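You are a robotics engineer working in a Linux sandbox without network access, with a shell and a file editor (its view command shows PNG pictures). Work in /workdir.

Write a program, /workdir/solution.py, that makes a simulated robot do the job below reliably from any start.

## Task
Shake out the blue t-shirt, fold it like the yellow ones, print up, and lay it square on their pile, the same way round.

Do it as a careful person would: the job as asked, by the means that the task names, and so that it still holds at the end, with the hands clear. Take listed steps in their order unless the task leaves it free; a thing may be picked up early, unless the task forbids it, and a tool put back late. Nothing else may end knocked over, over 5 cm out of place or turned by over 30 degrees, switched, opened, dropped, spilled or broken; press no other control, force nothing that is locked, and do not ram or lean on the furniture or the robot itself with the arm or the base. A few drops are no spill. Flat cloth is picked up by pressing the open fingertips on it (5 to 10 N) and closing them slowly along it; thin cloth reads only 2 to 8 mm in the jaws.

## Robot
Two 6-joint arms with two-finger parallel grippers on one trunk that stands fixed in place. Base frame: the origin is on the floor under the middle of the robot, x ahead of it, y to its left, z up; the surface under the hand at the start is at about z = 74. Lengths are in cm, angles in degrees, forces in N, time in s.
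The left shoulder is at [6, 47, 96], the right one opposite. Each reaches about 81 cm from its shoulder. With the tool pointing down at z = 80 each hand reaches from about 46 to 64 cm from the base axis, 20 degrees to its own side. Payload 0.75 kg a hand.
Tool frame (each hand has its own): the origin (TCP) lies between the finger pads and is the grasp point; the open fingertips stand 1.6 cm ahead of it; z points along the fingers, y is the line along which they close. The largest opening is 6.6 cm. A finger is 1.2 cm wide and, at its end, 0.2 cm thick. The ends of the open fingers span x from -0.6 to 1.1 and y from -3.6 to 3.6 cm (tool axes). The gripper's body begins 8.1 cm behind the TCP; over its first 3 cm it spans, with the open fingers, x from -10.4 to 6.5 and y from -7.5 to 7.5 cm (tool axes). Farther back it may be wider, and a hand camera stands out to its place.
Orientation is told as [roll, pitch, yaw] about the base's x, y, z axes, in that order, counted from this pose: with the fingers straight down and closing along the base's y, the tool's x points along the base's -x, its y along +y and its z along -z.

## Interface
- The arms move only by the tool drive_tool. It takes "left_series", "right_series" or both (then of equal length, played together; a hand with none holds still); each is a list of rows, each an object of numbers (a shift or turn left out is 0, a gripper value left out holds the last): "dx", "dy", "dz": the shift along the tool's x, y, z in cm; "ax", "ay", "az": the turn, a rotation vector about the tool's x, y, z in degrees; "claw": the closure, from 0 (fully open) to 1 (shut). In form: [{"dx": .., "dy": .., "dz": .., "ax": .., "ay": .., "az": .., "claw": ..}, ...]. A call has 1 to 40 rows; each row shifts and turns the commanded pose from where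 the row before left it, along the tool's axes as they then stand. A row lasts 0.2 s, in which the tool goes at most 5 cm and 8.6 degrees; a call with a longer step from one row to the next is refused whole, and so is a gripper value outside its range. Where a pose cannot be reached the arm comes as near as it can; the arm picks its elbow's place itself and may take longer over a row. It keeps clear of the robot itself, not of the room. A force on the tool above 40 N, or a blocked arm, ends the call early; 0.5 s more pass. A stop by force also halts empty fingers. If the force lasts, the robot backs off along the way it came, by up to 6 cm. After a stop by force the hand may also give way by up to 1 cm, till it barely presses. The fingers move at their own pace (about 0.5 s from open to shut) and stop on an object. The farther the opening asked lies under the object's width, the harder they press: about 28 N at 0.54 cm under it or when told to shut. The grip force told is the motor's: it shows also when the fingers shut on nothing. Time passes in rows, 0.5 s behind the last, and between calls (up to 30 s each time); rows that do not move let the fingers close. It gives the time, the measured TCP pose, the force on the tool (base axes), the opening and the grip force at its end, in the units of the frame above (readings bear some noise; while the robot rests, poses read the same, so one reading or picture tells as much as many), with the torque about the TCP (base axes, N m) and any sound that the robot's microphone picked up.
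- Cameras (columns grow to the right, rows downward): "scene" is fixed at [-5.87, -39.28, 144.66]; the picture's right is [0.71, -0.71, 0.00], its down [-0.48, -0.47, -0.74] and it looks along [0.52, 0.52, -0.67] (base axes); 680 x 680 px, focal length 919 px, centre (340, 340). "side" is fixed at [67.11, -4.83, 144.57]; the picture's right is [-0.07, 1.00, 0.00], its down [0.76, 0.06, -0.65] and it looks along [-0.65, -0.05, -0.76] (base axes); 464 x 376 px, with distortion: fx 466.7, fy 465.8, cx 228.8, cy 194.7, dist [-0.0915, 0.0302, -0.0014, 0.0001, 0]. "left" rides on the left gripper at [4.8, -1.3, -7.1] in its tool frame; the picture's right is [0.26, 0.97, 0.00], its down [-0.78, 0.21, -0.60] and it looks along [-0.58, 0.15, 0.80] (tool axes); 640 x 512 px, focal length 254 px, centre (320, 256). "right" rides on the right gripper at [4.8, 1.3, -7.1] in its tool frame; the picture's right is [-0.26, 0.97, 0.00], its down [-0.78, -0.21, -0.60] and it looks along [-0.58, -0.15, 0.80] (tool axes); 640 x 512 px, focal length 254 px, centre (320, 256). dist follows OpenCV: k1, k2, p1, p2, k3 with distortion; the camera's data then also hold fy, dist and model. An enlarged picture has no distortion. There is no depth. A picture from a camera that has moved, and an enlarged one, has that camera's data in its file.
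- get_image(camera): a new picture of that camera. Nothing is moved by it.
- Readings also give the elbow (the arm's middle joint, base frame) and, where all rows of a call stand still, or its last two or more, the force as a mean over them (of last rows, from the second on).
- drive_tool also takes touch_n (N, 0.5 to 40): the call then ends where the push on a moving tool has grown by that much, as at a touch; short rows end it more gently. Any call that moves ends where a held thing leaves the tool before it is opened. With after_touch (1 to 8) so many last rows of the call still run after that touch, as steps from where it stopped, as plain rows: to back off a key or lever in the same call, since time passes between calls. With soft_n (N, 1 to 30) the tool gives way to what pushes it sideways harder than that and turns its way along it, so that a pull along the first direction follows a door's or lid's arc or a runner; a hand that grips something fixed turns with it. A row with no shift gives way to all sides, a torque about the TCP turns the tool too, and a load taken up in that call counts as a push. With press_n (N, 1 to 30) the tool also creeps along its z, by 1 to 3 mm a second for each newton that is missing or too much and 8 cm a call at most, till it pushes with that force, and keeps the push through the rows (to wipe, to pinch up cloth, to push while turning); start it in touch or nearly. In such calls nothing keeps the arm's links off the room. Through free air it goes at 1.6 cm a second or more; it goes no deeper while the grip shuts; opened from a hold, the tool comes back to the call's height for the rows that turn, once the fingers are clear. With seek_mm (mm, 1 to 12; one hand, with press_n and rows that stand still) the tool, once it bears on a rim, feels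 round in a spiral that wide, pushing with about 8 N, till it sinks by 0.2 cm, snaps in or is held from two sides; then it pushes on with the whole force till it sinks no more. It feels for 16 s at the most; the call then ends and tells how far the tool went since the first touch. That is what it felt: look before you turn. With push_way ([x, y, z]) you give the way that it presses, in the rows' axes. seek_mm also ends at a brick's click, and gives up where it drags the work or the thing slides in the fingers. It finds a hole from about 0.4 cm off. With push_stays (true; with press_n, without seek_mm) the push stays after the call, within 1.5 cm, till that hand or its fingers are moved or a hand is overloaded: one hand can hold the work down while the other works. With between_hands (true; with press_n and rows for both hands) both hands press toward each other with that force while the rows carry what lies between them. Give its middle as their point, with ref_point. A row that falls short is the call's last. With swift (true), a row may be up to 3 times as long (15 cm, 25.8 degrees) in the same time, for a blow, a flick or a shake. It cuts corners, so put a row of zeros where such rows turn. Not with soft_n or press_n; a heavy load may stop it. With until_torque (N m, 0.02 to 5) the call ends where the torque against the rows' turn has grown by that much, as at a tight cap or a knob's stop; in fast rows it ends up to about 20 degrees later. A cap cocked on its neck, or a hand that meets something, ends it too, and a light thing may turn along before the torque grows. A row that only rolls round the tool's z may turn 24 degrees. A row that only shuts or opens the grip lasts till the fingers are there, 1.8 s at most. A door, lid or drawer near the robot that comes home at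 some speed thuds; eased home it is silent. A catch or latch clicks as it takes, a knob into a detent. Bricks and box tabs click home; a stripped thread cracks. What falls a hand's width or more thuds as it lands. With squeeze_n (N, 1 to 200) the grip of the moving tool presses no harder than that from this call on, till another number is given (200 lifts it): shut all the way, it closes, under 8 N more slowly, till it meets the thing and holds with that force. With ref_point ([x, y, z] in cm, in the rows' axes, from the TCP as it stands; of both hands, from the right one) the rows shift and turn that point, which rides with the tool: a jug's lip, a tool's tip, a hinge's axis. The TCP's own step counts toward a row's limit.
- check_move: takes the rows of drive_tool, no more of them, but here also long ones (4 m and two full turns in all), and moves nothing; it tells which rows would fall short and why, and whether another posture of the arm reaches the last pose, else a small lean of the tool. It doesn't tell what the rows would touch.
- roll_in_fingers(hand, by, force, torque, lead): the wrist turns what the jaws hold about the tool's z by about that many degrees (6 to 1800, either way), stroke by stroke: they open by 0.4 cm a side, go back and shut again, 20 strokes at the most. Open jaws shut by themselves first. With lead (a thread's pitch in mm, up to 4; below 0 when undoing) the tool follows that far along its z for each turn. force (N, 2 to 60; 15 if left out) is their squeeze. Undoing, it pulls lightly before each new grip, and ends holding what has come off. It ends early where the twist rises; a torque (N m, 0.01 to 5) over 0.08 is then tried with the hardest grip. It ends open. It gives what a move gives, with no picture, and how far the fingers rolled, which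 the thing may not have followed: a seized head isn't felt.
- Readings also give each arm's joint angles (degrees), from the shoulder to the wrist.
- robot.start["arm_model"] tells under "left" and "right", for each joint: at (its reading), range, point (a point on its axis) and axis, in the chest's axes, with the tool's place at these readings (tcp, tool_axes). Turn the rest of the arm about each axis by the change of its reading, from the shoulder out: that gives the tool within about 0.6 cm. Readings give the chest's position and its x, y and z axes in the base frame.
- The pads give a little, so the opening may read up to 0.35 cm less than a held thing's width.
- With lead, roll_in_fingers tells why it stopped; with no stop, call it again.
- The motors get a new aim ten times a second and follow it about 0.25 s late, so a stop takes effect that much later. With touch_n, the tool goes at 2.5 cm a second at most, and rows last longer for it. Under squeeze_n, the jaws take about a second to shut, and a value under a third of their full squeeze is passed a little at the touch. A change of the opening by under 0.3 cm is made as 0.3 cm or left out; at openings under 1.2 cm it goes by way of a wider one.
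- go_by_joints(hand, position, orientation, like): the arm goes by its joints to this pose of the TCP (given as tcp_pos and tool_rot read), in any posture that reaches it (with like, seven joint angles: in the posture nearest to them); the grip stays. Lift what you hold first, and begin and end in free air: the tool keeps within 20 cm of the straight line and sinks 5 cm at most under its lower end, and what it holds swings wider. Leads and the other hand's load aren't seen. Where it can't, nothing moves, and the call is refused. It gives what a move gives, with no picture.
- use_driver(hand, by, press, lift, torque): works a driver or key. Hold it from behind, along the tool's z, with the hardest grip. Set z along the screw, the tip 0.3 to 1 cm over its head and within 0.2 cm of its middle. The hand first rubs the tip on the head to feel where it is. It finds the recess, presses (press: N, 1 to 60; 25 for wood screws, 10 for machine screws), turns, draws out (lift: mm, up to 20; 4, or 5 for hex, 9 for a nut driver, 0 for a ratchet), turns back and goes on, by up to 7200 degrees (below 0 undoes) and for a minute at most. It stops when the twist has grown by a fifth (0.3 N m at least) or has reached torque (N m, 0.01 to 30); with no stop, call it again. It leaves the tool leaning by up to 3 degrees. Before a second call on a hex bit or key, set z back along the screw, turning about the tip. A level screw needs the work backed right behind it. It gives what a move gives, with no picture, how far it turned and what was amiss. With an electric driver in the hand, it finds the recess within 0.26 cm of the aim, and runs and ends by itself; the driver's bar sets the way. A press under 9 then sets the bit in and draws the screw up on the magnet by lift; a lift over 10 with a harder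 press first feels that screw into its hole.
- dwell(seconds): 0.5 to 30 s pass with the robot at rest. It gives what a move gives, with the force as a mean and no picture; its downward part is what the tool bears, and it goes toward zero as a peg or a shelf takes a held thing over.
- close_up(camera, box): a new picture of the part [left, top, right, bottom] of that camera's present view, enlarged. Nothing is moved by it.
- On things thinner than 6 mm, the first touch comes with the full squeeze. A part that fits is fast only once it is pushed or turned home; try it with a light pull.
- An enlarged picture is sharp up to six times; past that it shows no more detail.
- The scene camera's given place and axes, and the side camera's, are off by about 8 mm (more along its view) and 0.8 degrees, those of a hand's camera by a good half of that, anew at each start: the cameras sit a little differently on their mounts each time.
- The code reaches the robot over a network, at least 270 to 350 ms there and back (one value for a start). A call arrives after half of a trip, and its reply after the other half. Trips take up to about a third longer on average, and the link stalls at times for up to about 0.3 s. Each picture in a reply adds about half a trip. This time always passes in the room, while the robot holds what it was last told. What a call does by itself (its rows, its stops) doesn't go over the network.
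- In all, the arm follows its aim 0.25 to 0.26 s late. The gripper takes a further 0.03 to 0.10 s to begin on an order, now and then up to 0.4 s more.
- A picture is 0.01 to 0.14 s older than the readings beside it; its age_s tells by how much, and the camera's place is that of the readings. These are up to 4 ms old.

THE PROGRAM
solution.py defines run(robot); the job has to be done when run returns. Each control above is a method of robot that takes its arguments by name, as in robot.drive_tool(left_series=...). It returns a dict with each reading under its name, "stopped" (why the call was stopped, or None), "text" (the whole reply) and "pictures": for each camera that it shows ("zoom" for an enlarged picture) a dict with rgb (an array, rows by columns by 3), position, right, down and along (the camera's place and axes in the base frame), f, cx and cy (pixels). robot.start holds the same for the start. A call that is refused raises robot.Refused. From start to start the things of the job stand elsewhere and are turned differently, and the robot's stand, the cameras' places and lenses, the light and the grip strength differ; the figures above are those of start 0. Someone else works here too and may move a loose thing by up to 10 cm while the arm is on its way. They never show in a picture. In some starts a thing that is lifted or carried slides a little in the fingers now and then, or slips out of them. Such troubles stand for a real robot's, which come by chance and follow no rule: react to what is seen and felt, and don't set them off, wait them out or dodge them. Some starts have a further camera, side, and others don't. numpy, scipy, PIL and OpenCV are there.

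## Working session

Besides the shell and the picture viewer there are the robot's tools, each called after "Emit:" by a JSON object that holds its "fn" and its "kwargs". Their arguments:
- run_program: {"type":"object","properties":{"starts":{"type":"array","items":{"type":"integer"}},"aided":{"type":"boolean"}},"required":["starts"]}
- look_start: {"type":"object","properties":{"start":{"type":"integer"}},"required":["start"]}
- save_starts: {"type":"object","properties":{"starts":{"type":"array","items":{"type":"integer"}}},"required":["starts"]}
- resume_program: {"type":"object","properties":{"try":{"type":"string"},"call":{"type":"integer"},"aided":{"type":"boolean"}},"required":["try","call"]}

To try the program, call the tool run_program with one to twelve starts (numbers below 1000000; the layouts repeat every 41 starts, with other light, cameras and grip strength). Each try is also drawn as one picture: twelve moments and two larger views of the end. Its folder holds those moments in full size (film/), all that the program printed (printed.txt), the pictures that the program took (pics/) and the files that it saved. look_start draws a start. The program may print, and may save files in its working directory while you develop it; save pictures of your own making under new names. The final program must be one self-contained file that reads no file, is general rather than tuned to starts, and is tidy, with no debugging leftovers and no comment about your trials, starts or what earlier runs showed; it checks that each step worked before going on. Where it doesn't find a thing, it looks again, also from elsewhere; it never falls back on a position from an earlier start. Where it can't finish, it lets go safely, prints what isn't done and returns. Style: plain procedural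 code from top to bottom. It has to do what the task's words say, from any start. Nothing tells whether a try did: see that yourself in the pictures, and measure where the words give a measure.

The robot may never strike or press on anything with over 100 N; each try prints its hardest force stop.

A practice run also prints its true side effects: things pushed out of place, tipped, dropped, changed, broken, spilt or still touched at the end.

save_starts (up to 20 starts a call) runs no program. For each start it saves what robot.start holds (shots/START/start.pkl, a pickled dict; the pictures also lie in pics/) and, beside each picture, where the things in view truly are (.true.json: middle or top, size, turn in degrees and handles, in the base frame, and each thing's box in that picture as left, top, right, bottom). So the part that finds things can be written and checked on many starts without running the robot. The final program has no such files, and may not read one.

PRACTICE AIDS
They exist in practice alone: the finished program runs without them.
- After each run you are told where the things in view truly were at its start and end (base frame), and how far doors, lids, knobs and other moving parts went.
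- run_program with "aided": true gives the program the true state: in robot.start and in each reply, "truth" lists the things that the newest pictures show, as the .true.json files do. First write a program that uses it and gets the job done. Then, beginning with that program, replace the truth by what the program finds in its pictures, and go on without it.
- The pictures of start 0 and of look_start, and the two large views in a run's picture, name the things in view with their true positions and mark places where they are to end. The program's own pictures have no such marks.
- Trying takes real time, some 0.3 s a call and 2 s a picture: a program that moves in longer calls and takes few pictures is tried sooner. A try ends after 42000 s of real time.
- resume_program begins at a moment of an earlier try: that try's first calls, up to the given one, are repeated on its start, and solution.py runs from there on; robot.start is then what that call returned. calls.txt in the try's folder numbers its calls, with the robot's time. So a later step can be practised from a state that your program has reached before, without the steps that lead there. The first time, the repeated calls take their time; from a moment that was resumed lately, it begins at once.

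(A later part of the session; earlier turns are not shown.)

```bash
cd /workdir; cat src/e_see.py; cat dev/tracer.py dev/e4.py dev/build.sh
```

```text
# ---------------------------------------------------------------- seeing

SCALE = 5
ORIGIN = np.array([8.0, -70.0])
GRID = ORIGIN + np.stack(np.mgrid[:85 * SCALE, :135 * SCALE], axis=-1) / SCALE
UNSEEN, BLUE, YELLOW, RED, GREEN, WOOD = range(6)
BODY_WIDTH = 32.0


def disc(radius):
    size = 2 * int(round(radius * SCALE)) + 1
    return cv2.getStructuringElement(cv2.MORPH_ELLIPSE, (size, size))


def grown(mask, by):
    return cv2.morphologyEx(mask.astype(np.uint8), cv2.MORPH_DILATE if by > 0 else cv2.MORPH_ERODE, disc(abs(by))) > 0


def area(mask):
    return mask.sum() / SCALE ** 2


def largest(mask):
    labels, count = ndimage.label(mask)
    return labels == 1 + np.bincount(labels.ravel())[1:].argmax() if count else mask


def value_at(chart, points):
    return ndimage.map_coordinates(chart.astype(np.float32), np.moveaxis((points - ORIGIN) * SCALE, -1, 0), order=1)


def colours(view):
    """Each pixel's colour class. Grey and dark pixels may be the robot itself, and tell nothing."""
    r, g, b = np.moveaxis(cv2.GaussianBlur(view.rgb.astype(np.float32) + 1, (0, 0), 0.7), 2, 0)
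    cold, fresh = (b - r) / (b + r), (g - r) / (g + r)
    blue = cv2.morphologyEx(((cold > 0.1) & (b - r > 12)).astype(np.uint8), cv2.MORPH_OPEN, np.ones((2, 2)))
    blue = (cv2.dilate(blue, np.ones((3, 3))) > 0) & (cold > -0.1)
    warm = (cold < -0.42) & (r > 60) | (cold < -0.2) & (r > 140)
    hue = fresh - 0.48 * cold
    hue -= np.median(hue[warm & (np.abs(hue) < 0.05)]) if (warm & (np.abs(hue) < 0.05)).any() else 0.0
    yellow = warm & np.where(r < 250, (hue > 0.06) & (cold < -0.3), (g > 185) & (b < 0.52 * g))
    green = (fresh > 0.04) & (cold < -0.08) & (g > 80)
    return np.select([S.fingers[view.hand], blue, green, warm & (hue < -0.085), yellow, warm],
                     [UNSEEN, BLUE, GREEN, RED, YELLOW, WOOD], UNSEEN).astype(np.uint8)


def from_above(view, picture, height):
    """A picture as it falls on the level plane at this height over the table."""
    place, axes = camera_pose(view)
    rays = ((GRID - place[:2]) @ axes[:2] + (TABLE + height - place[2]) * axes[2]).astype(np.float32)
    pixels = (view.f * rays[..., :2] / np.maximum(rays[..., 2:], 1e-3) + view.centre).astype(np.float32)
    return cv2.remap(picture, np.clip(pixels, -9, 9999), None, cv2.INTER_NEAREST)


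def classes_at(view, height):
    if not hasattr(view, "classes"):
        view.classes = colours(view)
    return from_above(view, view.classes, height)


def slant(view):
    """By how many degrees the view of each place is off the vertical."""
    place = camera_pose(view)[0]
    return np.degrees(np.arctan2(np.linalg.norm(GRID - place[:2], axis=2), place[2] - TABLE))


def hull_of(mask):
    corners = cv2.convexHull(cv2.findNonZero(mask.astype(np.uint8)))
    return cv2.fillConvexPoly(np.zeros(mask.shape, np.uint8), corners, 1) > 0


def blue_with_print(chart):
    """The blue cloth in one view, with the print that it carries."""
    cloth = grown(grown(chart == BLUE, -0.2), 0.2)
    labels = ndimage.label(grown(grown(chart == RED, -0.4), 0.6) | (chart == GREEN))[0]
    for label in np.unique(labels[grown(cloth, 0.6)]):
        rim = chart[grown(labels == label, 0.8) & (labels != label)]
        if label and (rim == BLUE).sum() > max(0.25 * (rim != UNSEEN).sum(), (rim == YELLOW).sum()):
            cloth |= grown(labels == label, -0.2)
    return ndimage.binary_fill_holes(grown(grown(cloth, 0.6), -0.6))


def steepest(views, seen, leeway):
    """For each view, the places that it shows about as steeply as the best view does."""
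    slants = np.where(seen, [slant(view) for view in views], 999.0)
    return slants < np.minimum(slants.min(0) + leeway, 70.0)


def find_shirt(views, height):
    """The blue shirt as the steepest views agree on it, or None."""
    charts = np.array([classes_at(view, height) for view in views])
    cloths = np.array([blue_with_print(chart) for chart in charts])
    counts = steepest(views, cloths | (charts != UNSEEN), 9.0)
    cloth = (counts & cloths).any(0) & ~(counts & ~cloths).any(0)
    cloth = ndimage.binary_fill_holes(largest(grown(grown(cloth, -0.4), 0.4)))
    ink = grown(grown(cloth & (counts & (charts == RED)).any(0), -0.4), 0.4)
    return shape_of(cloth, ink) if area(cloth) > 80 else None


def outline(mask):
    """The mask's border as points a quarter of a centimetre apart, anticlockwise."""
    border = max(cv2.findContours(mask.astype(np.uint8), cv2.RETR_EXTERNAL, cv2.CHAIN_APPROX_NONE)[0], key=len)
    points = ndimage.gaussian_filter1d(ORIGIN + border[::-1, 0, ::-1] / SCALE, 1.0, axis=0, mode="wrap")
    if (points[:, 0] * np.roll(points[:, 1], -1) - points[:, 1] * np.roll(points[:, 0], -1)).sum() < 0:
        points = points[::-1]
    way = np.r_[0, np.cumsum(np.linalg.norm(np.diff(points, axis=0), axis=1))]
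    return np.stack([np.interp(np.arange(0, way[-1], 0.25), way, column) for column in points.T], axis=1)


def shape_of(mask, ink):
    """A mask with its outline, the outline's normals and how much of a disc round each point is cloth."""
    points, kernel = outline(mask), disc(3.0).astype(np.float32)
    tangents = np.roll(points, -3, axis=0) - np.roll(points, 3, axis=0)
    normals = tangents[:, ::-1] * [1, -1] / (np.linalg.norm(tangents, axis=1, keepdims=True) + 1e-9)
    shares = value_at(cv2.filter2D(mask.astype(np.float32), -1, kernel / kernel.sum()), points)
    return SimpleNamespace(mask=mask, ink=ink, points=points, normals=normals, middle=GRID[mask].mean(0),
                           shares=ndimage.gaussian_filter1d(shares, 1.0, mode="wrap"))


def corner_at(shape, index):
    """A point of the outline with the way out of the cloth."""
    place, cloth = shape.points[index], GRID[shape.mask]
    out = unit(place - cloth[np.linalg.norm(cloth - place, axis=1) < 3.0].mean(0))
    return SimpleNamespace(place=place, out=out, share=shape.shares[index], index=index)


def find_corners(shape):
    sharpest = shape.shares == ndimage.minimum_filter1d(shape.shares, 21, mode="wrap")
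    return [corner_at(shape, index) for index in np.flatnonzero(sharpest & (shape.shares < 0.44))]


def corner_toward(shape, way):
    return corner_at(shape, int((shape.points @ unit(way) - 6.0 * shape.shares).argmax()))


def straight_edge(shape, out, among=True, slack=25):
    """The longest straight stretch of the outline that faces about this way."""
    best = np.zeros(len(shape.points), bool)
    for angle in bearing(out) + np.arange(-slack, slack + 0.5):
        facing, depth = among & (shape.normals @ heading(angle) > 0.75), shape.points @ heading(angle)
        lines = facing & (np.abs(depth - depth[facing][::3, None]) < 0.4)
        if len(lines) and lines.sum(1).max() > best.sum():
            best = lines[lines.sum(1).argmax()]
    if best.sum() < 12:
        raise Mishap("no straight edge where one should be")
    middle = shape.points[best].mean(0)
    normal = np.linalg.svd(shape.points[best] - middle, full_matrices=False)[2][1]
    return SimpleNamespace(middle=middle, out=normal * np.sign(normal @ out), length=0.25 * best.sum())


def find_hem(shape):
    """Two square corners a body's width apart with a straight edge between, or None."""
    corners, found = [c for c in find_corners(shape) if c.share < 0.41], []
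    for first in corners:
        for second in corners:
            width_, along = norm(second.place - first.place), unit(second.place - first.place)
            inward = left_of(along)
            edge = np.roll(shape.points, -first.index, axis=0)[:(second.index - first.index) % len(shape.points) + 1]
            bend = np.abs((edge - first.place) @ inward).max()
            if abs(width_ - BODY_WIDTH) > 3.5 or bend > 2.2:
                continue
            sides = [shape.points[(first.index - 32) % len(shape.points)] - first.place,
                     shape.points[(second.index + 32) % len(shape.points)] - second.place]
            square = min(unit(side) @ inward for side in sides)
            if square > 0.85:
                found.append((bend - 10 * square + 0.3 * abs(width_ - BODY_WIDTH), first, second, inward))
    if not found:
        return None
    _, first, second, inward = min(found, key=lambda entry: entry[0])
    return SimpleNamespace(corners=[first, second], up=inward, middle=(first.place + second.place) / 2)


def yellow_at(views, height):
    """The yellow shirts' outline at this height and the print within it."""
    charts = np.array([classes_at(view, height) for view in views])
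    counts = steepest(views, charts != UNSEEN, 18.0)
    yellow = largest(grown(grown((counts & (charts == YELLOW)).sum(0) > 0.6 * counts.sum(0), -0.4), 0.4))
    if area(yellow) < 150:
        return yellow, yellow & False
    return hull_of(yellow), hull_of(yellow) & ((counts & (charts == RED)).sum(0) > 0.5 * counts.sum(0))


def find_pile(views):
    """The pile's middle, the way its collars point, its size and its height, or None."""
    mask, ink = yellow_at(views, 4.0)
    if area(ink) < 10:
        return None
    heights, spread = np.arange(1.5, 9.0, 0.5), []
    for height in heights:
        charts = np.array([classes_at(view, height)[grown(ink, 3.0) & grown(mask, -2.0)] for view in views])
        spread.append(((charts == RED).sum(0) * (charts == YELLOW).sum(0)).sum())
    height = float(heights[np.argmin(spread)])
    mask, ink = yellow_at(views, height - 0.5)
    if area(ink) < 10:
        return None
    middle, _, angle = cv2.minAreaRect(GRID[mask].astype(np.float32))
    to_collar = np.array(middle) - GRID[ink].mean(0)
    up = max((heading(angle + quarter) for quarter in (0, 90, 180, 270)), key=lambda way: way @ to_collar)
    axes = np.array([up, left_of(up)])
    low, high = np.percentile((GRID[mask] - middle) @ axes.T, [0.5, 99.5], axis=0)
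    return SimpleNamespace(middle=middle + (low + high) / 2 @ axes, up=up, height=height,
                           length=high[0] - low[0], width=high[1] - low[1], mask=mask)


def find_clutter(views):
    """Where red things other than the shirts lie on the table."""
    charts = np.array([classes_at(view, 2.0) for view in views])
    shirts = grown(((charts == BLUE) | (charts == YELLOW)).sum(0) > 0.4 * (charts != UNSEEN).sum(0), 2.0)
    red = ((charts == RED).sum(0) >= 2) & ((charts == RED).sum(0) > (charts == WOOD).sum(0))
    red &= ~ndimage.binary_fill_holes(shirts) & (GRID[..., 0] > 24) & (GRID[..., 1] > -56) & (GRID[..., 1] < 0)
    return grown(grown(grown(red, 1.6), -2.0), 1.2)
import os, time, pickle
T = SimpleNamespace(t0=time.time(), n=0, k=0, last=time.time())
np.set_printoptions(suppress=True, linewidth=250, precision=2)
def start_id():
    try: return int(os.getcwd().split('start')[-1].split('_')[0])
    except Exception: return -1
def blue():
    for t in (S.reading.get('truth') or []):
        if 'blue' in t['name']: T.blue = t
    return getattr(T, 'blue', None)
def trace(*a, reading=False, view=None, image=None, data=None, shirt=None, views=None):
    s = ' '.join(('%.2f' % x) if isinstance(x, float) else str(x) for x in a)
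    if reading or view is not None: T.n += 1
    if reading:
        r = S.reading
        s = '#%d %s real %.0f t %.1f %s' % (T.n, s, time.time() - T.t0, r['time_s'], r['stopped'] or '')
        for h in HANDS:
            p, f = true_pose(h)
            s += '\n      %s goal %s err %s tilt %.0f F %s w %.2f' % (h[0], S.goal[h][0].round(1), (p - S.goal[h][0]).round(1), np.degrees(np.arccos(min(-f[2, 2], 1))), r[h + '_ft_force'], r[h + '_grip_width'])
        for k in r:
            if 'reach' in k or 'sound' in k or 'heard' in k: s += '\n      !! %s %s' % (k, r[k])
        b = blue()
        if b: s += '\n      own %s neck %s open %s' % (b.get('own_corners'), b.get('neck'), b.get('lies_open'))
    if view is not None:
        s = '#%d %s' % (T.n, s)
        cv2.imwrite('v%03d.png' % T.n, view.rgb[..., ::-1])
        with open('v%03d.pkl' % T.n, 'wb') as f:
            pickle.dump(({k: v for k, v in vars(view).items() if k != 'rgb'}, S.offset, S.reading.get('truth')), f)
    if shirt is not None: image=show(views,shirt.mask,[c.place for c in find_corners(shirt)],ink=shirt.ink)
    if image is not None:
        T.k += 1
        cv2.imwrite('i%03d_%s.jpg' % (T.n, a[0]), np.ascontiguousarray(image[..., ::-1]))
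    if data is not None:
        with open('d%03d_%s.pkl' % (T.n, a[0]), 'wb') as f: pickle.dump(data, f)
    with open('trace.txt', 'a') as f: f.write(s + '\n')
def film(tag):
    for c in ('scene',):
        p = S.robot.get_image(camera=c)['pictures'][c]; T.n += 1
        trace(tag, image=p['rgb'])

def show(views,mask=None,marks=(),height=0.3,box=(14,76,-48,48),lines=(),ink=None):
    ims=np.array([from_above(v,np.dstack([v.rgb,(~S.fingers[v.hand]).astype(np.uint8)]),height) for v in views])
    sl=np.where(ims[...,3]>0,[slant(v) for v in views],999); im=np.take_along_axis(ims[...,:3],sl.argmin(0)[None,...,None],0)[0].copy()
    px=lambda p:tuple(int(round(x)) for x in ((np.array(p)[:2]-ORIGIN)*SCALE)[::-1])
    for m,c in((mask,(255,255,255)),(ink,(0,255,0))):
        if m is not None: cv2.drawContours(im,cv2.findContours(m.astype(np.uint8),cv2.RETR_LIST,1)[0],-1,c,1)
    for m in marks: cv2.circle(im,px(m),2,(255,0,255),-1)
    for l in lines:
        for a,b in zip(l[:-1],l[1:]): cv2.line(im,px(a),px(b),(0,255,255),1)
    i0,j0=((np.array(box[::2])-ORIGIN)*SCALE).astype(int); i1,j1=((np.array(box[1::2])-ORIGIN)*SCALE).astype(int)
    return im[i0:i1,j0:j1][::-1,::-1].copy()
V=SimpleNamespace()
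STARTS=[0,13,18,22, 2,4,6,10,11,17,19,27]
def recover():
    let_go()
    for h in HANDS:
        if S.adrift[h]:
            move({h:pose(S.goal[h][0]+6*UP*(S.goal[h][0][2]<100))}); anchor(h)
def twice(step,height=0.3,views=None):
    for n in range(3):
        try: return step(see_shirt(views if n==0 else None,height),n)
        except Mishap as e:
            trace('MISHAP',e); recover()
            if 'missed' not in str(e): raise
    raise Mishap('missed thrice')
def need_hem(s):
    hem=find_hem(s)
    if hem is None: raise Mishap('no hem')
    return hem
def run(robot):
    wake(robot); k=STARTS.index(start_id())
    V.take=['collar','side'][k%2]; V.take_gap=[4.5,6.0][k//2%2]; V.take_dip=[0,5][k//4%2]; V.half_gap=[3.5,4.5][k//3%2]; V.half_rise=[0.45,0.75][(k+k//2)%2]
    trace('variant',vars(V))
    try:
        views=survey()
        twice(lambda s,n: hang_and_lay(widest_grips(s),(32,36,40,43),34),views=views)
        if k<4: twice(lambda s,n: hang_and_lay(hem_grips(need_hem(s)),(27,29.5),43.5,away=True))
        twice(lambda s,n: turn_and_fold(s,need_hem(s),(29,31.5,34),k%4!=3))
        twice(lambda s,n: fold_far_side(s))
        twice(lambda s,n: fold_in_half(s),0.5)
        twice(lambda s,n: lay_on_pile(s),0.8)
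        height=S.pile.height+0.8
    except Mishap as e:
        print('stop:',str(e)[:60]); height=0.3
    see_shirt(None,height)
    for yaw,dy in((-60,0),):
        move({'left':upright('left',(S.pile.middle[0]-8,S.pile.middle[1]+14,100),yaw)}); snap('left')
#!/bin/bash
# usage: build.sh experiment.py
cd /workdir; cat src/[a-y]_*.py dev/tracer.py "$@" > solution.py; python3 -m py_compile solution.py && wc -l solution.py
```

```bash
cd /workdir; cat src/d_cal.py dev/mock.py dev/lib.py dev/t9.py dev/t11.py dev/sheet.py dev/big.py; ls runs; ls runs/006_start13 | head -100; cat runs/006_start13/calls.txt | head -120
```

```text
# ---------------------------------------------------------------- cameras

OFFSET_SPREAD = np.array([1.2, 0.5, 0.5, 2.5, 2.0, 2.5, 0.4, 0.4, 0.4, 0.35, 0.35, 0.35])


def as_view(hand, picture, reading):
    """A hand's picture with its camera's place in the tool's axes and the joint angles."""
    place, frame = np.array(reading[hand + "_tcp_pos"]), tool_axes(reading[hand + "_tool_rot"])
    u, _, v = np.linalg.svd(np.array([picture["right"], picture["down"], picture["along"]]).T)
    return SimpleNamespace(hand=hand, rgb=picture["rgb"], q=read_joints(hand, reading), f=picture["f"],
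                           centre=np.array([picture["cx"], picture["cy"]]) - 0.5,
                           mount=frame.T @ (picture["position"] - place), mount_axes=frame.T @ u @ v)


def camera_pose(view, offset=None):
    offset = S.offset[view.hand] if offset is None else offset
    place, frame = forward(view.hand, view.q + offset[:6])
    return place + frame @ (view.mount + offset[9:]), frame @ turn(offset[6:9]) @ view.mount_axes


def find_fingers(views):
    """Pixels that stay dark in all of a hand's views are its own open fingers."""
    brightest = np.max([cv2.blur(v.rgb.astype(np.float32), (3, 3)).max(2) for v in views], axis=0)
    dark = cv2.morphologyEx((brightest < 0.62 * np.median(brightest[:150])).astype(np.uint8),
                            cv2.MORPH_OPEN, np.ones((3, 3)))
    labels = ndimage.label(dark)[0]
    rim = np.r_[labels[-1], labels[250:, 0], labels[250:, -1]]
    return cv2.dilate(np.isin(labels, rim[rim > 0]).astype(np.uint8), np.ones((9, 9))) > 0


def match_views(views):
    """Pairs of rays to the same feature: the views' numbers and the rays in the cameras' axes."""
    sift, found = cv2.SIFT_create(contrastThreshold=0.015), []
    for view in views:
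        gray = cv2.cvtColor(np.ascontiguousarray(view.rgb), cv2.COLOR_RGB2GRAY)
        keys, marks = sift.detectAndCompute(gray, (~S.fingers[view.hand]).astype(np.uint8))
        pixels = np.array([key.pt for key in keys]) - 0.25
        found.append(((pixels - view.centre) / view.f, np.sqrt(marks / marks.sum(1)[:, None])))
    pairs = []
    for i, (spots_i, marks_i) in enumerate(found):
        for j, (spots_j, marks_j) in enumerate(found[:i]):
            unlike = 2 - 2 * marks_i @ marks_j.T
            best, second = np.partition(unlike, 1, axis=1)[:, :2].T
            partner = unlike.argmin(1)
            sure = (best < 0.55 * second) & (unlike.argmin(0)[partner] == np.arange(len(partner)))
            a, b = spots_i[sure], spots_j[partner[sure]]
            if len(a) < 12:
                continue
            agree = cv2.findEssentialMat(a, b, np.eye(3), cv2.RANSAC, 0.999, 1.0 / views[i].f)[1]
            if agree is not None and agree.sum() >= 10:
                pairs += [(i, j, *unit([*p, 1]), *unit([*r, 1])) for p, r, ok in zip(a, b, agree) if ok]
    pairs = np.array(pairs).reshape(-1, 8)
    return pairs[:, 0].astype(int), pairs[:, 1].astype(int), pairs[:, 2:5], pairs[:, 5:]


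def calibrate(views):
    """Fit the joints' zero errors and the cameras' mounts, so that matched rays meet, and
    those that meet near the table's top meet on it. Returns whether the fit is good."""
    S.fingers = {hand: find_fingers([v for v in views if v.hand == hand]) for hand in HANDS}
    first, second, rays_a, rays_b = match_views(views)

    def misses(x):
        offsets = dict(zip(HANDS, x.reshape(2, -1) * OFFSET_SPREAD))
        places, frames = map(np.array, zip(*[camera_pose(v, offsets[v.hand]) for v in views]))
        a = np.einsum("nij,nj->ni", frames[first], rays_a)
        b = np.einsum("nij,nj->ni", frames[second], rays_b)
        span = places[first] - places[second]
        across_a, across_b = np.cross(span, a), np.cross(span, b)
        skew = (across_a * b).sum(1) / np.sqrt((across_a ** 2 + across_b ** 2).sum(1) + 1e-9)
        crossing = np.cross(a, b)
        sine = np.linalg.norm(crossing, axis=1) + 1e-9
        depth = -(across_b * crossing).sum(1) / sine ** 2
        return skew * views[0].f, places[first] + depth[:, None] * a, sine

    x = np.zeros(2 * len(OFFSET_SPREAD))
    for tolerance in (12.0, 12.0, 4.0, 4.0, 1.5, 1.5, 0.6, 0.6, 0.6, 0.6):
        skew, points, sine = misses(x)
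        on_table = ((sine > 0.2) & (np.abs(points[:, 2] - TABLE) < 1.0) & (tolerance < 1)
                    & (np.abs(points[:, 0] - 60) < 35) & (np.abs(points[:, 1]) < 50))
        errors = []
        for nudge in np.vstack([0 * x, 1e-3 * np.eye(len(x))]):
            skew, points, _ = misses(x + nudge)
            errors.append(np.r_[skew, 1.5 * (points[on_table, 2] - TABLE)])
        error, slope = errors[0], (np.array(errors[1:]) - errors[0]).T / 1e-3
        weighed = slope.T / (1 + (error / tolerance) ** 2) / 0.6 ** 2
        x -= np.linalg.solve(weighed @ slope + np.eye(len(x)), weighed @ error + x)
    S.offset = dict(zip(HANDS, x.reshape(2, -1) * OFFSET_SPREAD))
    fits = np.abs(misses(x)[0]) < 0.7
    trace("calibration", len(first), fits.mean(), on_table.sum(), np.median(points[on_table, 2]), S.offset)
    return fits.sum() > 300 and fits.mean() > 0.6


"""Kinematic stand-in for the robot: checks limits and that the code runs."""
import sys, os, pickle, json, glob, numpy as np, importlib.util
def make(mod,s):
    st=pickle.load(open(f'/workdir/shots/{s}/start.pkl','rb')); th=[]
    for f in glob.glob(f'/workdir/shots/{s}/pics/*true.json'): th+=json.load(open(f))['things']
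    st['truth']=th
    class Rb:
        class Refused(Exception): pass
        start=st; t=0
        P={h:(np.array(st[h+'_tcp_pos']),mod.tool_axes(st[h+'_tool_rot'])) for h in mod.HANDS}; W={h:6.6 for h in mod.HANDS}
        def rd(self):
            r=dict(st); r['time_s']=self.t; r['stopped']=None; r['text']=''
            for h,(p,f) in self.P.items():
                r[h+'_tcp_pos']=p.round(2).tolist(); r[h+'_tool_rot']=mod.Rotation.from_matrix(f@mod.TOOL_DOWN).as_euler('xyz',degrees=True).tolist(); r[h+'_grip_width']=max(self.W[h],.4)
            return r
        def drive_tool(self,swift=False,**k):
            m=3 if swift else 1
            for h in mod.HANDS:
                rows=k.get(h+'_series')
                if not rows: continue
                assert len(rows)<=40; n=len(rows)
                for r in rows:
                    p,f=self.P[h]; d=np.array([r['dx'],r['dy'],r['dz']]); a=np.array([r['ax'],r['ay'],r['az']])
                    assert np.linalg.norm(d)<=5*m and np.linalg.norm(a)<=8.6*m,r
                    q0=mod.inverse(h,p,f); self.P[h]=(p+f@d,f@mod.turn(a)); self.W[h]=6.6*(1-r['claw']); q=mod.inverse(h,*self.P[h])
                    if abs(q-q0).max()>25*m: print('JUMP',h,q0,q)
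                    if getattr(mod.S,'pile',None) is not None and not mod.hand_clear(*self.P[h],self.W[h]): print('TOUCH',h,self.P[h][0].round(1))
            self.t+=.2*n+.85
            return self.rd()
        def go_by_joints(self,hand,position,orientation,like): self.P[hand]=(np.array(position),mod.tool_axes(orientation)); return self.rd()
        def get_image(self,camera): self.t+=.5; return {'pictures':{camera:st['pictures'][camera]}}
        def dwell(self,seconds): return self.rd()
    return Rb()

def poly(mod,pts):
    import cv2
    m=np.zeros(mod.GRID.shape[:2],np.uint8); cv2.fillPoly(m,[((np.array(pts)-mod.ORIGIN)*mod.SCALE)[:,::-1].round().astype(np.int32)],1); return mod.shape_of(m>0,m<0)
def stub(mod,st):
    S=mod.S; th={t['name']+('U' if t.get('foot_top_z',[0,0])[1]>77 else ''):t for t in st['truth']}
    p=th.get('folded yellow t-shirtU') or dict(centre=[45.5,38.2],yaw=-85); up=mod.heading(p['yaw']+90); c=np.array(p['centre'][:2]); l=mod.left_of(up)
    mk=poly(mod,[c+a*11*up+b*9.2*l for a,b in((1,1),(1,-1),(-1,-1),(-1,1))]).mask
    mod.calibrate=lambda v:setattr(S,'fingers',{}) or True
    mod.find_pile=lambda v:mod.SimpleNamespace(middle=c,up=up,height=4.0,length=21.6,width=18.2,mask=mk)
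    n=th['checked napkin']; ne=max(q[1] for q in n['corners']+n['own_corners'])
    mod.find_clutter=lambda v:(mod.GRID[...,1]<ne)&(mod.GRID[...,1]>-56)&(abs(mod.GRID[...,0]-n['centre'][0])<5)
    mod.show=lambda *a,**k:np.zeros((4,4,3),np.uint8)
    own=np.array(th['blue t-shirt']['own_corners'])[:,:2]; Q=mod.turn(mod.UP*(mod.bearing(own[3]-own[2])-mod.bearing([-4.1,20.1])))[:2,:2]
    cur=[[own[2]+Q@(np.array(q)-[38.1,-20.7]) for q in [(38.3,-23),(46.2,-19),(44,-11),(43,-2),(36,-0.5),(33.2,1.9),(29,-1.6),(27.5,-8),(32,-19),(36,-18)]]]
    mod.find_shirt=lambda v,h:poly(mod,cur[0])
    def wrapf(name,after):
        f=getattr(mod,name)
        def g(*a,**k):
            r=f(*a,**k); cur[0]=after(*a,**k); return r
        setattr(mod,name,g)
    mid=lambda:(S.goal['left'][0][1]+S.goal['right'][0][1])/2
    half=[(0,16),(26,16),(25,21),(33.5,24.5),(41,16),(45.5,6),(44,0)]; full=half+[(u,-v) for u,v in half[-2::-1]]
    def a1(*a,**k):
        m=mid()
        if k.get('away'): return [np.array([67.2,-3.2])-u*mod.heading(10)+v*mod.heading(100) for u,v in full]
        return [(56,m+16),(39,m+16),(36,m+20),(33,m+19),(28,m+20),(34,m+10),(36,m),(34,m-10),(28,m-21),(38,m-16),(56,m-16)]
    wrapf('hang_and_lay',a1)
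    Y=[0]
    def a2(*a,**k):
        Y[0]=S.goal['left'][0][1]+1.8; return [(39+max(v,-9.4),Y[0]-u) for u,v in full]
    wrapf('turn_and_fold',a2)
    wrapf('fold_far_side',lambda *a:[(39+np.clip(v,-9.4,9.4),Y[0]-u) for u,v in full])
    wrapf('fold_in_half',lambda *a:[(39+v,Y[0]-u) for u,v in((0,9.4),(22.5,9.4),(22.5,-9.4),(0,-9.4))])
    wrapf('lay_on_pile',lambda *a:[c+a*11*up+b*9.2*l for a,b in((1,1),(1,-1),(-1,-1),(-1,1))])
if __name__=='__main__':
    for s in map(int,sys.argv[1:]):
        d=f'/tmp/mock_start{s}'; os.system(f'rm -rf {d}'); os.makedirs(d); os.chdir(d)
        sp=importlib.util.spec_from_file_location('sol','/workdir/solution.py'); mod=importlib.util.module_from_spec(sp); sp.loader.exec_module(mod)
        r=make(mod,s%41); stub(mod,r.start); mod.run(r); print(s,'ok',round(r.t,1))
import os, sys, glob, pickle, json, time
def _src(parts): return ''.join(open(f).read() for f in sorted(glob.glob('/workdir/src/*.py')) if os.path.basename(f)[0] in parts)
for _f in sorted(glob.glob('/workdir/src/[a-y]_*.py')): exec(compile(open(_f).read(),_f,'exec'))
np.set_printoptions(suppress=True,linewidth=200,precision=2)
def trace(*a,**k): print(*a)
from util import load, grid
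def setup(s):
    st=pickle.load(open(f'/workdir/shots/{s%41 if s%41<40 else 0}/start.pkl','rb')); read_arms(st); S.offset={h:np.zeros(12) for h in HANDS}; return st
def loadv(run):
    out={}
    for f in sorted(glob.glob(f'/workdir/runs/{run}/v*.pkl')):
        d,off,truth=pickle.load(open(f,'rb')); v=SimpleNamespace(**d); v.rgb=cv2.imread(f[:-4]+'.png')[...,::-1].copy(); v.truth=truth; v.off=off
        out[int(os.path.basename(f)[1:4])]=v
    return out
def ready(run):
    setup(0); V=loadv(run); L=list(V.values()); S.offset=L[-1].off
    S.fingers={h:find_fingers([v for v in L[:12] if v.hand==h]) for h in HANDS}
    return V
def orth(v,box=(12,82,-50,35),s=6,z=74.2):
    C,R=camera_pose(v); K=np.array([[v.f,0,v.centre[0]],[0,v.f,v.centre[1]],[0,0,1]])
    H=K@R.T@np.array([[0,-1/s,box[1]-C[0]],[-1/s,0,box[3]-C[1]],[0,0,z-C[2]]]); size=(int((box[3]-box[2])*s),int((box[1]-box[0])*s))
    return cv2.warpPerspective(v.rgb,H,size,flags=cv2.WARP_INVERSE_MAP|cv2.INTER_LINEAR)
_t=open('/workdir/dev/tracer.py').read(); exec(_t[_t.index('def show('):])
from lib import *
V=list(ready('005_start4').values()); S.offset={h:np.zeros(12) for h in HANDS}
vv={v.hand:v for v in V}
P=np.stack(np.mgrid[22:73:2.,-42:25:2.],-1); W=np.where(P[...,0]<60,1,.5)
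def obl(h,p,f):
    v=vv[h]; C=p+f@v.mount; R=f@v.mount_axes
    d=np.dstack([P,np.full(P.shape[:2],74.)])-C; r=d@R; px=v.f*r[...,:2]/np.maximum(r[...,2:],1e-3)+v.centre
    ok=(px[...,0]>4)&(px[...,0]<636)&(px[...,1]>4)&(px[...,1]<508); px=np.where(ok[...,None],px,0).astype(int)
    ok&=~S.fingers[h][px[...,1],px[...,0]]
    return np.where(ok,np.degrees(np.arctan2(np.hypot(d[...,0],d[...,1]),-d[...,2])),70)
C={h:[] for h in HANDS}
for h in HANDS:
  for x in range(28,66,4):
    for y in ([6,10,14,18] if h=='left' else [-18,-22,-26,-30]):
      for z in (106,112,118,122):
        for yaw in (-150,-120,-90,-60,-30,0,30,60,90):
            p=np.array([x,y,z],float); f=leaning(h,p,tool_axes([0,0,yaw*SIDE[h]]))
            if f is not None and -f[2,2]>.75: C[h].append(((x,y,z,yaw),obl(h,p,f)))
A={h:np.array([c[1] for c in C[h]]) for h in HANDS}
for name,ok in(('any',lambda a,b:True),('same yaw',lambda a,b:a[3]==b[3])):
  best=[]
  for rep in range(25):
    sel=[(h,np.random.randint(len(C[h]))) for h in HANDS*2]
    for it in range(12):
        k=it%4; h=sel[k][0]; rest=np.min([A[a][b] for i,(a,b) in enumerate(sel) if i!=k],0)
        sc=((np.minimum(A[h],rest)**2)*W).mean((1,2))
        if it>3: sc=sc+np.array([0 if ok(c[0],C[h][sel[(k+2)%4][1]][0]) else 1e4 for c in C[h]])
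        sel[k]=(h,sc.argmin())
    m=np.min([A[a][b] for a,b in sel],0); best.append((round(sc.min()**.5,1),round(m.max()),[C[a][b][0] for a,b in sel]))
  print(name); [print(b) for b in sorted(set(map(lambda b:(b[0],b[1],tuple(b[2])),best)))[:5]]
for sel in ([(32,14,114,0),(32,-24,118,0),(50,14,108,0),(52,-24,112,0)],[(34,12,114,-30),(34,-24,118,-30),(54,12,108,-30),(56,-24,112,-30)]):
    m=np.min([obl(h,np.array(s[:3],float),leaning(h,np.array(s[:3],float),tool_axes([0,0,s[3]*SIDE[h]]))) for h,s in zip(HANDS*2,sel)],0); print(sel,((m**2*W).mean())**.5,m.max())
from big import *
ims=[]
for s in (22,17):
    G=groups(f'006_start{s}'); vs=G[list(G)[0]]
    for v in vs: ims.append(hi([v],(10,80,-55,45),3.2)); print(s,v.hand,round(v.f),camera_pose(v)[0],camera_pose(v)[1][:,2])
    ims.append(vs[0].rgb[::2,::2]); ims.append(vs[1].rgb[::2,::2])
grid(ims,6,'/workdir/v/a.jpg')
import json
print(sorted(round(pickle.load(open(f'/workdir/shots/{s}/start.pkl','rb'))['pictures'][h]['f']) for s in range(0,40,2) for h in HANDS))
import sys,glob,cv2,numpy as np
from util import grid
# sheet.py RUN out pattern size cols starts...
run,out,pat,size,cols=sys.argv[1:6]; ims=[];lab=[]; cols=int(cols)
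for s in sys.argv[6:]:
    fs=sorted(glob.glob(f'/workdir/runs/{run}_start{s}/{pat}'))[-cols:] if pat[0]!='^' else sorted(glob.glob(f'/workdir/runs/{run}_start{s}/{pat[1:]}'))[:cols]
    for f in fs: ims.append(cv2.imread(f)[...,::-1].copy()); lab.append(s+':'+f.split('/')[-1][1:-4])
    while len(ims)%cols: ims.append(np.zeros_like(ims[0])); lab.append('')
grid(ims,cols,f'/workdir/v/{out}.jpg',size=int(size),labels=lab)
from lib import *
import lib
def groups(run):
    V=ready(run); ks=[int(os.path.basename(f)[1:4]) for f in sorted(glob.glob(f'/workdir/runs/{run}/i*seen.jpg'))]
    return {k:[V[j] for j in sorted(V) if j<=k][-int(os.environ.get('NV',4)):] for k in ks}
def hi(views,box,s=10,z=74.3,ticks=True):
    X,Y=np.mgrid[box[1]:box[0]:-1/s,box[3]:box[2]:-1/s]; best=np.full(X.shape,999.); im=np.zeros(X.shape+(3,),np.uint8)
    for v in views:
        C,R=camera_pose(v); r=(np.dstack([X,Y,0*X+z])-C)@R; px=(v.f*r[...,:2]/np.maximum(r[...,2:],1e-3)+v.centre).astype(np.float32).clip(-9,9999)
        a=cv2.remap(v.rgb,px,None,cv2.INTER_CUBIC); ok=cv2.remap((~S.fingers[v.hand]).astype(np.uint8),px,None,0)>0
        sl=np.where(ok,np.hypot(X-C[0],Y-C[1])/(C[2]-z),999); im[sl<best]=a[sl<best]; best=np.minimum(best,sl)
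    if ticks:
        for x in range(-100,100,10):
            if box[0]<x<box[1]: cv2.putText(im,'-%d'%x,(0,int((box[1]-x)*s)+4),0,.4,(255,255,255))
            if box[2]<x<box[3]: cv2.putText(im,'|%d'%x,(int((box[3]-x)*s)-1,im.shape[0]-4),0,.4,(255,255,255))
    return im
if __name__=='__main__':
    # big.py out scale cols box run:idx,idx ...
    out,s,cols=sys.argv[1],float(sys.argv[2]),int(sys.argv[3]); box=eval(sys.argv[4]); ims=[];lab=[]
    for a in sys.argv[5:]:
        run,idx=a.split(':'); r,st=run.split('_'); G=groups(f'{r}_start{st}'); ks=list(G)
        for i in idx.split(','):
            if -len(ks)<=int(i)<len(ks): ims.append(hi(G[ks[int(i)]],box,s)); lab.append(f'{st}:{ks[int(i)]}')
            else: ims.append(np.zeros((4,4,3),np.uint8)); lab.append('')
    grid(ims,cols,f'/workdir/v/{out}.jpg',labels=lab)
003_start0
004_start0
004_start10
004_start18
004_start2
004_start4
004_start6
005_start0
005_start10
005_start11
005_start13
005_start15
005_start17
005_start18
005_start19
005_start2
005_start27
005_start4
005_start6
006_start0
006_start10
006_start11
006_start13
006_start17
006_start18
006_start19
006_start2
006_start22
006_start27
006_start4
006_start6
calls.txt
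film
film.png
i026_seen.jpg
i043_seen.jpg
i058_seen.jpg
i067_hang.jpg
i069_laid.jpg
i078_seen.jpg
i089_seen.jpg
i100_seen.jpg
i105_lifted.jpg
i115_seen.jpg
pics
printed.txt
solution.py
trace.txt
v004.pkl
v004.png
v005.pkl
v005.png
v007.pkl
v007.png
v008.pkl
v008.png
v010.pkl
v010.png
v011.pkl
v011.png
v013.pkl
v013.png
v014.pkl
v014.png
v016.pkl
v016.png
v017.pkl
v017.png
v019.pkl
v019.png
v020.pkl
v020.png
v022.pkl
v022.png
v023.pkl
v023.png
v025.pkl
v025.png
v026.pkl
v026.png
v039.pkl
v039.png
v040.pkl
v040.png
v042.pkl
v042.png
v043.pkl
v043.png
v054.pkl
v054.png
v055.pkl
v055.png
v057.pkl
v057.png
v058.pkl
v058.png
v074.pkl
v074.png
v075.pkl
v075.png
v077.pkl
v077.png
v078.pkl
v078.png
v085.pkl
v085.png
v086.pkl
v086.png
v088.pkl
v088.png
v089.pkl
v089.png
v096.pkl
v096.png
v097.pkl
v097.png
v099.pkl
v099.png
v100.pkl
v100.png
v111.pkl
v111.png
v112.pkl
v112.png
v114.pkl
v114.png
v115.pkl
v115.png
v117.pkl
v117.png
1 1.0 s go_by_joints
2 2.0 s go_by_joints
3 3.9 s drive_tool
4 4.3 s get_image
5 4.9 s get_image
6 7.7 s drive_tool
7 8.1 s get_image
8 8.7 s get_image
9 11.4 s drive_tool
10 11.7 s get_image
11 12.2 s get_image
12 15.4 s drive_tool
13 15.8 s get_image
14 16.3 s get_image
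15 19.4 s drive_tool
16 19.7 s get_image
17 20.3 s get_image
18 22.1 s drive_tool
19 22.5 s get_image
20 23.1 s get_image
21 25.7 s drive_tool
22 26.1 s get_image
23 26.7 s get_image
24 29.2 s drive_tool
25 29.6 s get_image
26 30.2 s get_image
27 46.5 s drive_tool
28 48.0 s drive_tool
29 49.8 s drive_tool
30 52.4 s drive_tool
31 53.6 s drive_tool
32 54.6 s drive_tool
33 55.9 s drive_tool
34 57.0 s drive_tool
35 60.0 s drive_tool
36 64.5 s drive_tool
37 67.2 s drive_tool
38 70.4 s drive_tool
39 70.8 s get_image
40 71.3 s get_image
41 73.4 s drive_tool
42 73.7 s get_image
43 74.3 s get_image
44 80.2 s drive_tool
45 81.6 s drive_tool
46 83.5 s drive_tool
47 86.4 s drive_tool
48 88.1 s drive_tool
49 89.1 s drive_tool
50 91.4 s drive_tool
51 97.1 s drive_tool
52 100.0 s drive_tool
53 104.4 s drive_tool
54 104.8 s get_image
55 105.3 s get_image
56 107.3 s drive_tool
57 107.7 s get_image
58 108.3 s get_image
59 114.4 s drive_tool
60 116.4 s drive_tool
61 118.3 s drive_tool
62 122.5 s drive_tool
63 123.6 s drive_tool
64 124.7 s drive_tool
65 125.8 s drive_tool
66 128.0 s drive_tool
67 128.4 s get_image
68 133.8 s drive_tool
69 134.2 s get_image
70 137.7 s drive_tool
71 140.3 s drive_tool
72 149.3 s drive_tool
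73 151.0 s drive_tool
74 151.4 s get_image
75 151.9 s get_image
76 154.3 s drive_tool
77 154.7 s get_image
78 155.2 s get_image
79 161.7 s drive_tool
80 163.2 s drive_tool
81 165.1 s drive_tool
82 167.6 s drive_tool
83 170.3 s drive_tool
84 175.0 s drive_tool
85 175.4 s get_image
86 176.0 s get_image
87 178.3 s drive_tool
88 178.6 s get_image
89 179.2 s get_image
90 184.0 s drive_tool
91 185.5 s drive_tool
92 187.4 s drive_tool
93 192.3 s drive_tool
94 194.8 s drive_tool
95 197.9 s drive_tool
96 198.2 s get_image
97 198.8 s get_image
98 200.8 s drive_tool
99 201.2 s get_image
100 201.8 s get_image
101 208.5 s drive_tool
102 210.0 s drive_tool
103 211.8 s drive_tool
104 214.6 s drive_tool
105 214.9 s get_image
106 218.4 s drive_tool
107 221.0 s drive_tool
108 222.9 s drive_tool
109 225.4 s drive_tool
110 232.4 s drive_tool
111 232.7 s get_image
112 233.3 s get_image
113 235.8 s drive_tool
114 236.2 s get_image
115 236.8 s get_image
116 241.8 s drive_tool
117 242.1 s get_image
```

View /workdir/start0/pics/000_scene.png

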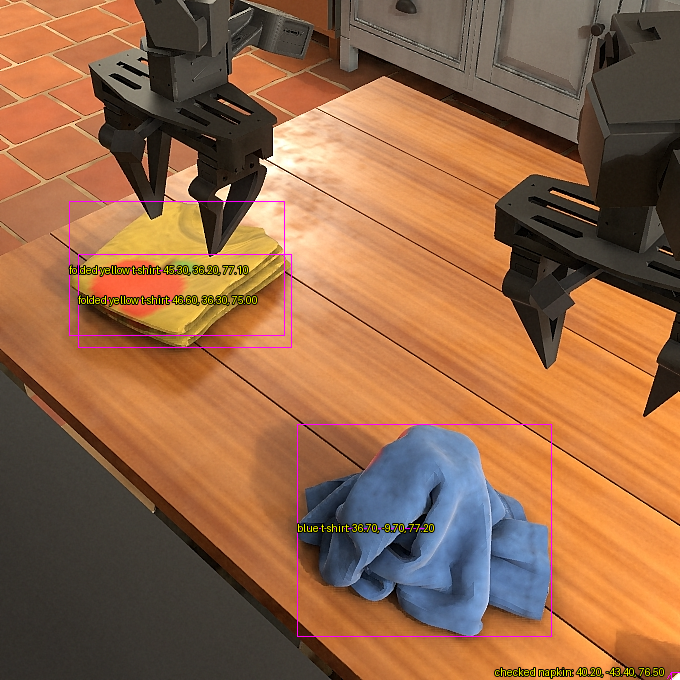

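```bash
cd /workdir/dev; python3 big.py a 6 4 '(14,76,-42,42)' 006_13:0,1,2,3 006_18:1,2,3,4 && echo ok; cat ../runs/006_start13/trace.txt | grep -v '^      ' | grep -v snap | head -90
```

```text
ok
variant {'take': 'side', 'take_gap': 4.5, 'take_dip': 0, 'half_gap': 3.5, 'half_rise': 0.75}
#1 anchor left real 3 t 1.0 
#2 anchor right real 5 t 2.0 
#3 move 5 real 11 t 3.9 
#6 move 9 real 23 t 7.7 
#9 move 8 real 37 t 11.4 
#12 move 11 real 51 t 15.4 
#15 move 9 real 65 t 19.4 
#18 move 4 real 75 t 22.1 
#21 move 7 real 87 t 25.7 
#24 move 5 real 99 t 29.2 
calibration 2093 0.87 620 73.97 {'left': array([-0.74, -0.05,  0.29,  1.92,  0.34,  1.27,  0.03, -0.28, -0.06, -0.06,  0.24,  0.05]), 'right': array([ 0.02, -0.01, -0.1 ,  0.49, -0.32,  1.61, -0.14, -0.31,  0.14,  0.73, -0.26, -0.32])}
pile [45.13 31.72] 3.37 4.00 21.52 18.43 lane [np.float64(-31.6), np.float64(21.599999999999994)]
seen 288.04 9.52
#27 move 15 real 177 t 46.5 
#28 move 3 real 210 t 48.0 
#29 move 5 real 308 t 49.8 
#30 move 8 real 422 t 52.4 
#31 move 2 real 466 t 53.6 
span 32 31.17 3.50
#32 move 1 real 498 t 54.6 
span 36 34.60 14.10
#33 move 1 real 538 t 55.9 
span 40 38.98 9.40
#34 move 1 real 574 t 57.0 
span 43 41.63 5.80
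#35 move 6 real 645 t 60.0 
#36 move 18 real 766 t 64.5 
#37 move 8 real 821 t 67.2 
#38 move 10 real 830 t 70.4 
#41 move 5 real 839 t 73.4 
seen 1023.76 0.00
#44 move 22 real 859 t 80.2 
#45 move 3 real 882 t 81.6 
#46 move 5 real 940 t 83.5 
#47 move 10 real 1021 t 86.4 
#48 move 3 real 1054 t 88.1 
span 27 26.28 7.70
#49 move 1 real 1075 t 89.1 
span 29.50 29.05 -1.30
#50 move 6 real 1118 t 91.4 
#51 move 24 real 1238 t 97.1 
#52 move 9 real 1298 t 100.0 
#53 move 17 real 1309 t 104.4 
#56 move 5 real 1319 t 107.3 
seen 1438.24 0.00
side [64.06 11.72] [27.17  8.95] [-0.82  0.57] 81.86 [(-41.418010095346546, 32.40630477135147), (55.20815371392908, 9.008373278643898)]
#59 move 23 real 1340 t 114.4 
#60 move 3 real 1376 t 116.4 
#61 move 5 real 1429 t 118.3 
#62 move 17 real 1537 t 122.5 
#63 move 1 real 1558 t 123.6 
span 29 28.96 -3.39
#64 move 1 real 1578 t 124.7 
span 31.50 30.55 1.74
#65 move 1 real 1602 t 125.8 
span 34 33.12 1.59
#66 move 6 real 1651 t 128.0 
hang
#68 move 22 real 1780 t 133.8 
laid
#70 move 12 real 1853 t 137.7 
#71 move 9 real 1889 t 140.3 
#72 move 40 real 1911 t 149.3 
#73 move 4 real 1916 t 151.0 
#76 move 5 real 1926 t 154.3 
seen 955.72 0.00
far [30.55 -9.32] -176.05 42.75 [53.83  7.63] [ 57.11 -25.66] [(-50.40549349414681, 9.995142545734488), (70.0486877661431, 2.657626451909241)]
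#79 move 25 real 1951 t 161.7 
#80 move 3 real 1991 t 163.2 
#81 move 5 real 2083 t 165.1 
#82 move 8 real 2148 t 167.6 
#83 move 9 real 2308 t 170.3 
#84 move 19 real 2321 t 175.0 
#87 move 5 real 2332 t 178.3 
seen 662.16 0.00
half 16.47 [ 40.78 -31.28] [37.81 10.62] 42.00
#90 move 17 real 2352 t 184.0 
#91 move 3 real 2418 t 185.5 
#92 move 5 real 2564 t 187.4 
#93 move 20 real 2765 t 192.3 
#94 move 8 real 2807 t 194.8 
#95 move 11 real 2816 t 197.9 
#98 move 5 real 2825 t 200.8 
seen 336.00 3.48
package 17.44 [37.89 10.34] [ 40.42 -10.01] 20.50
take [-0.99 -0.12] (-82.9236798103561, 7.765709565177494)
#101 move 27 real 2851 t 208.5 
#102 move 3 real 2882 t 210.0 
#103 move 5 real 2931 t 211.8 
```

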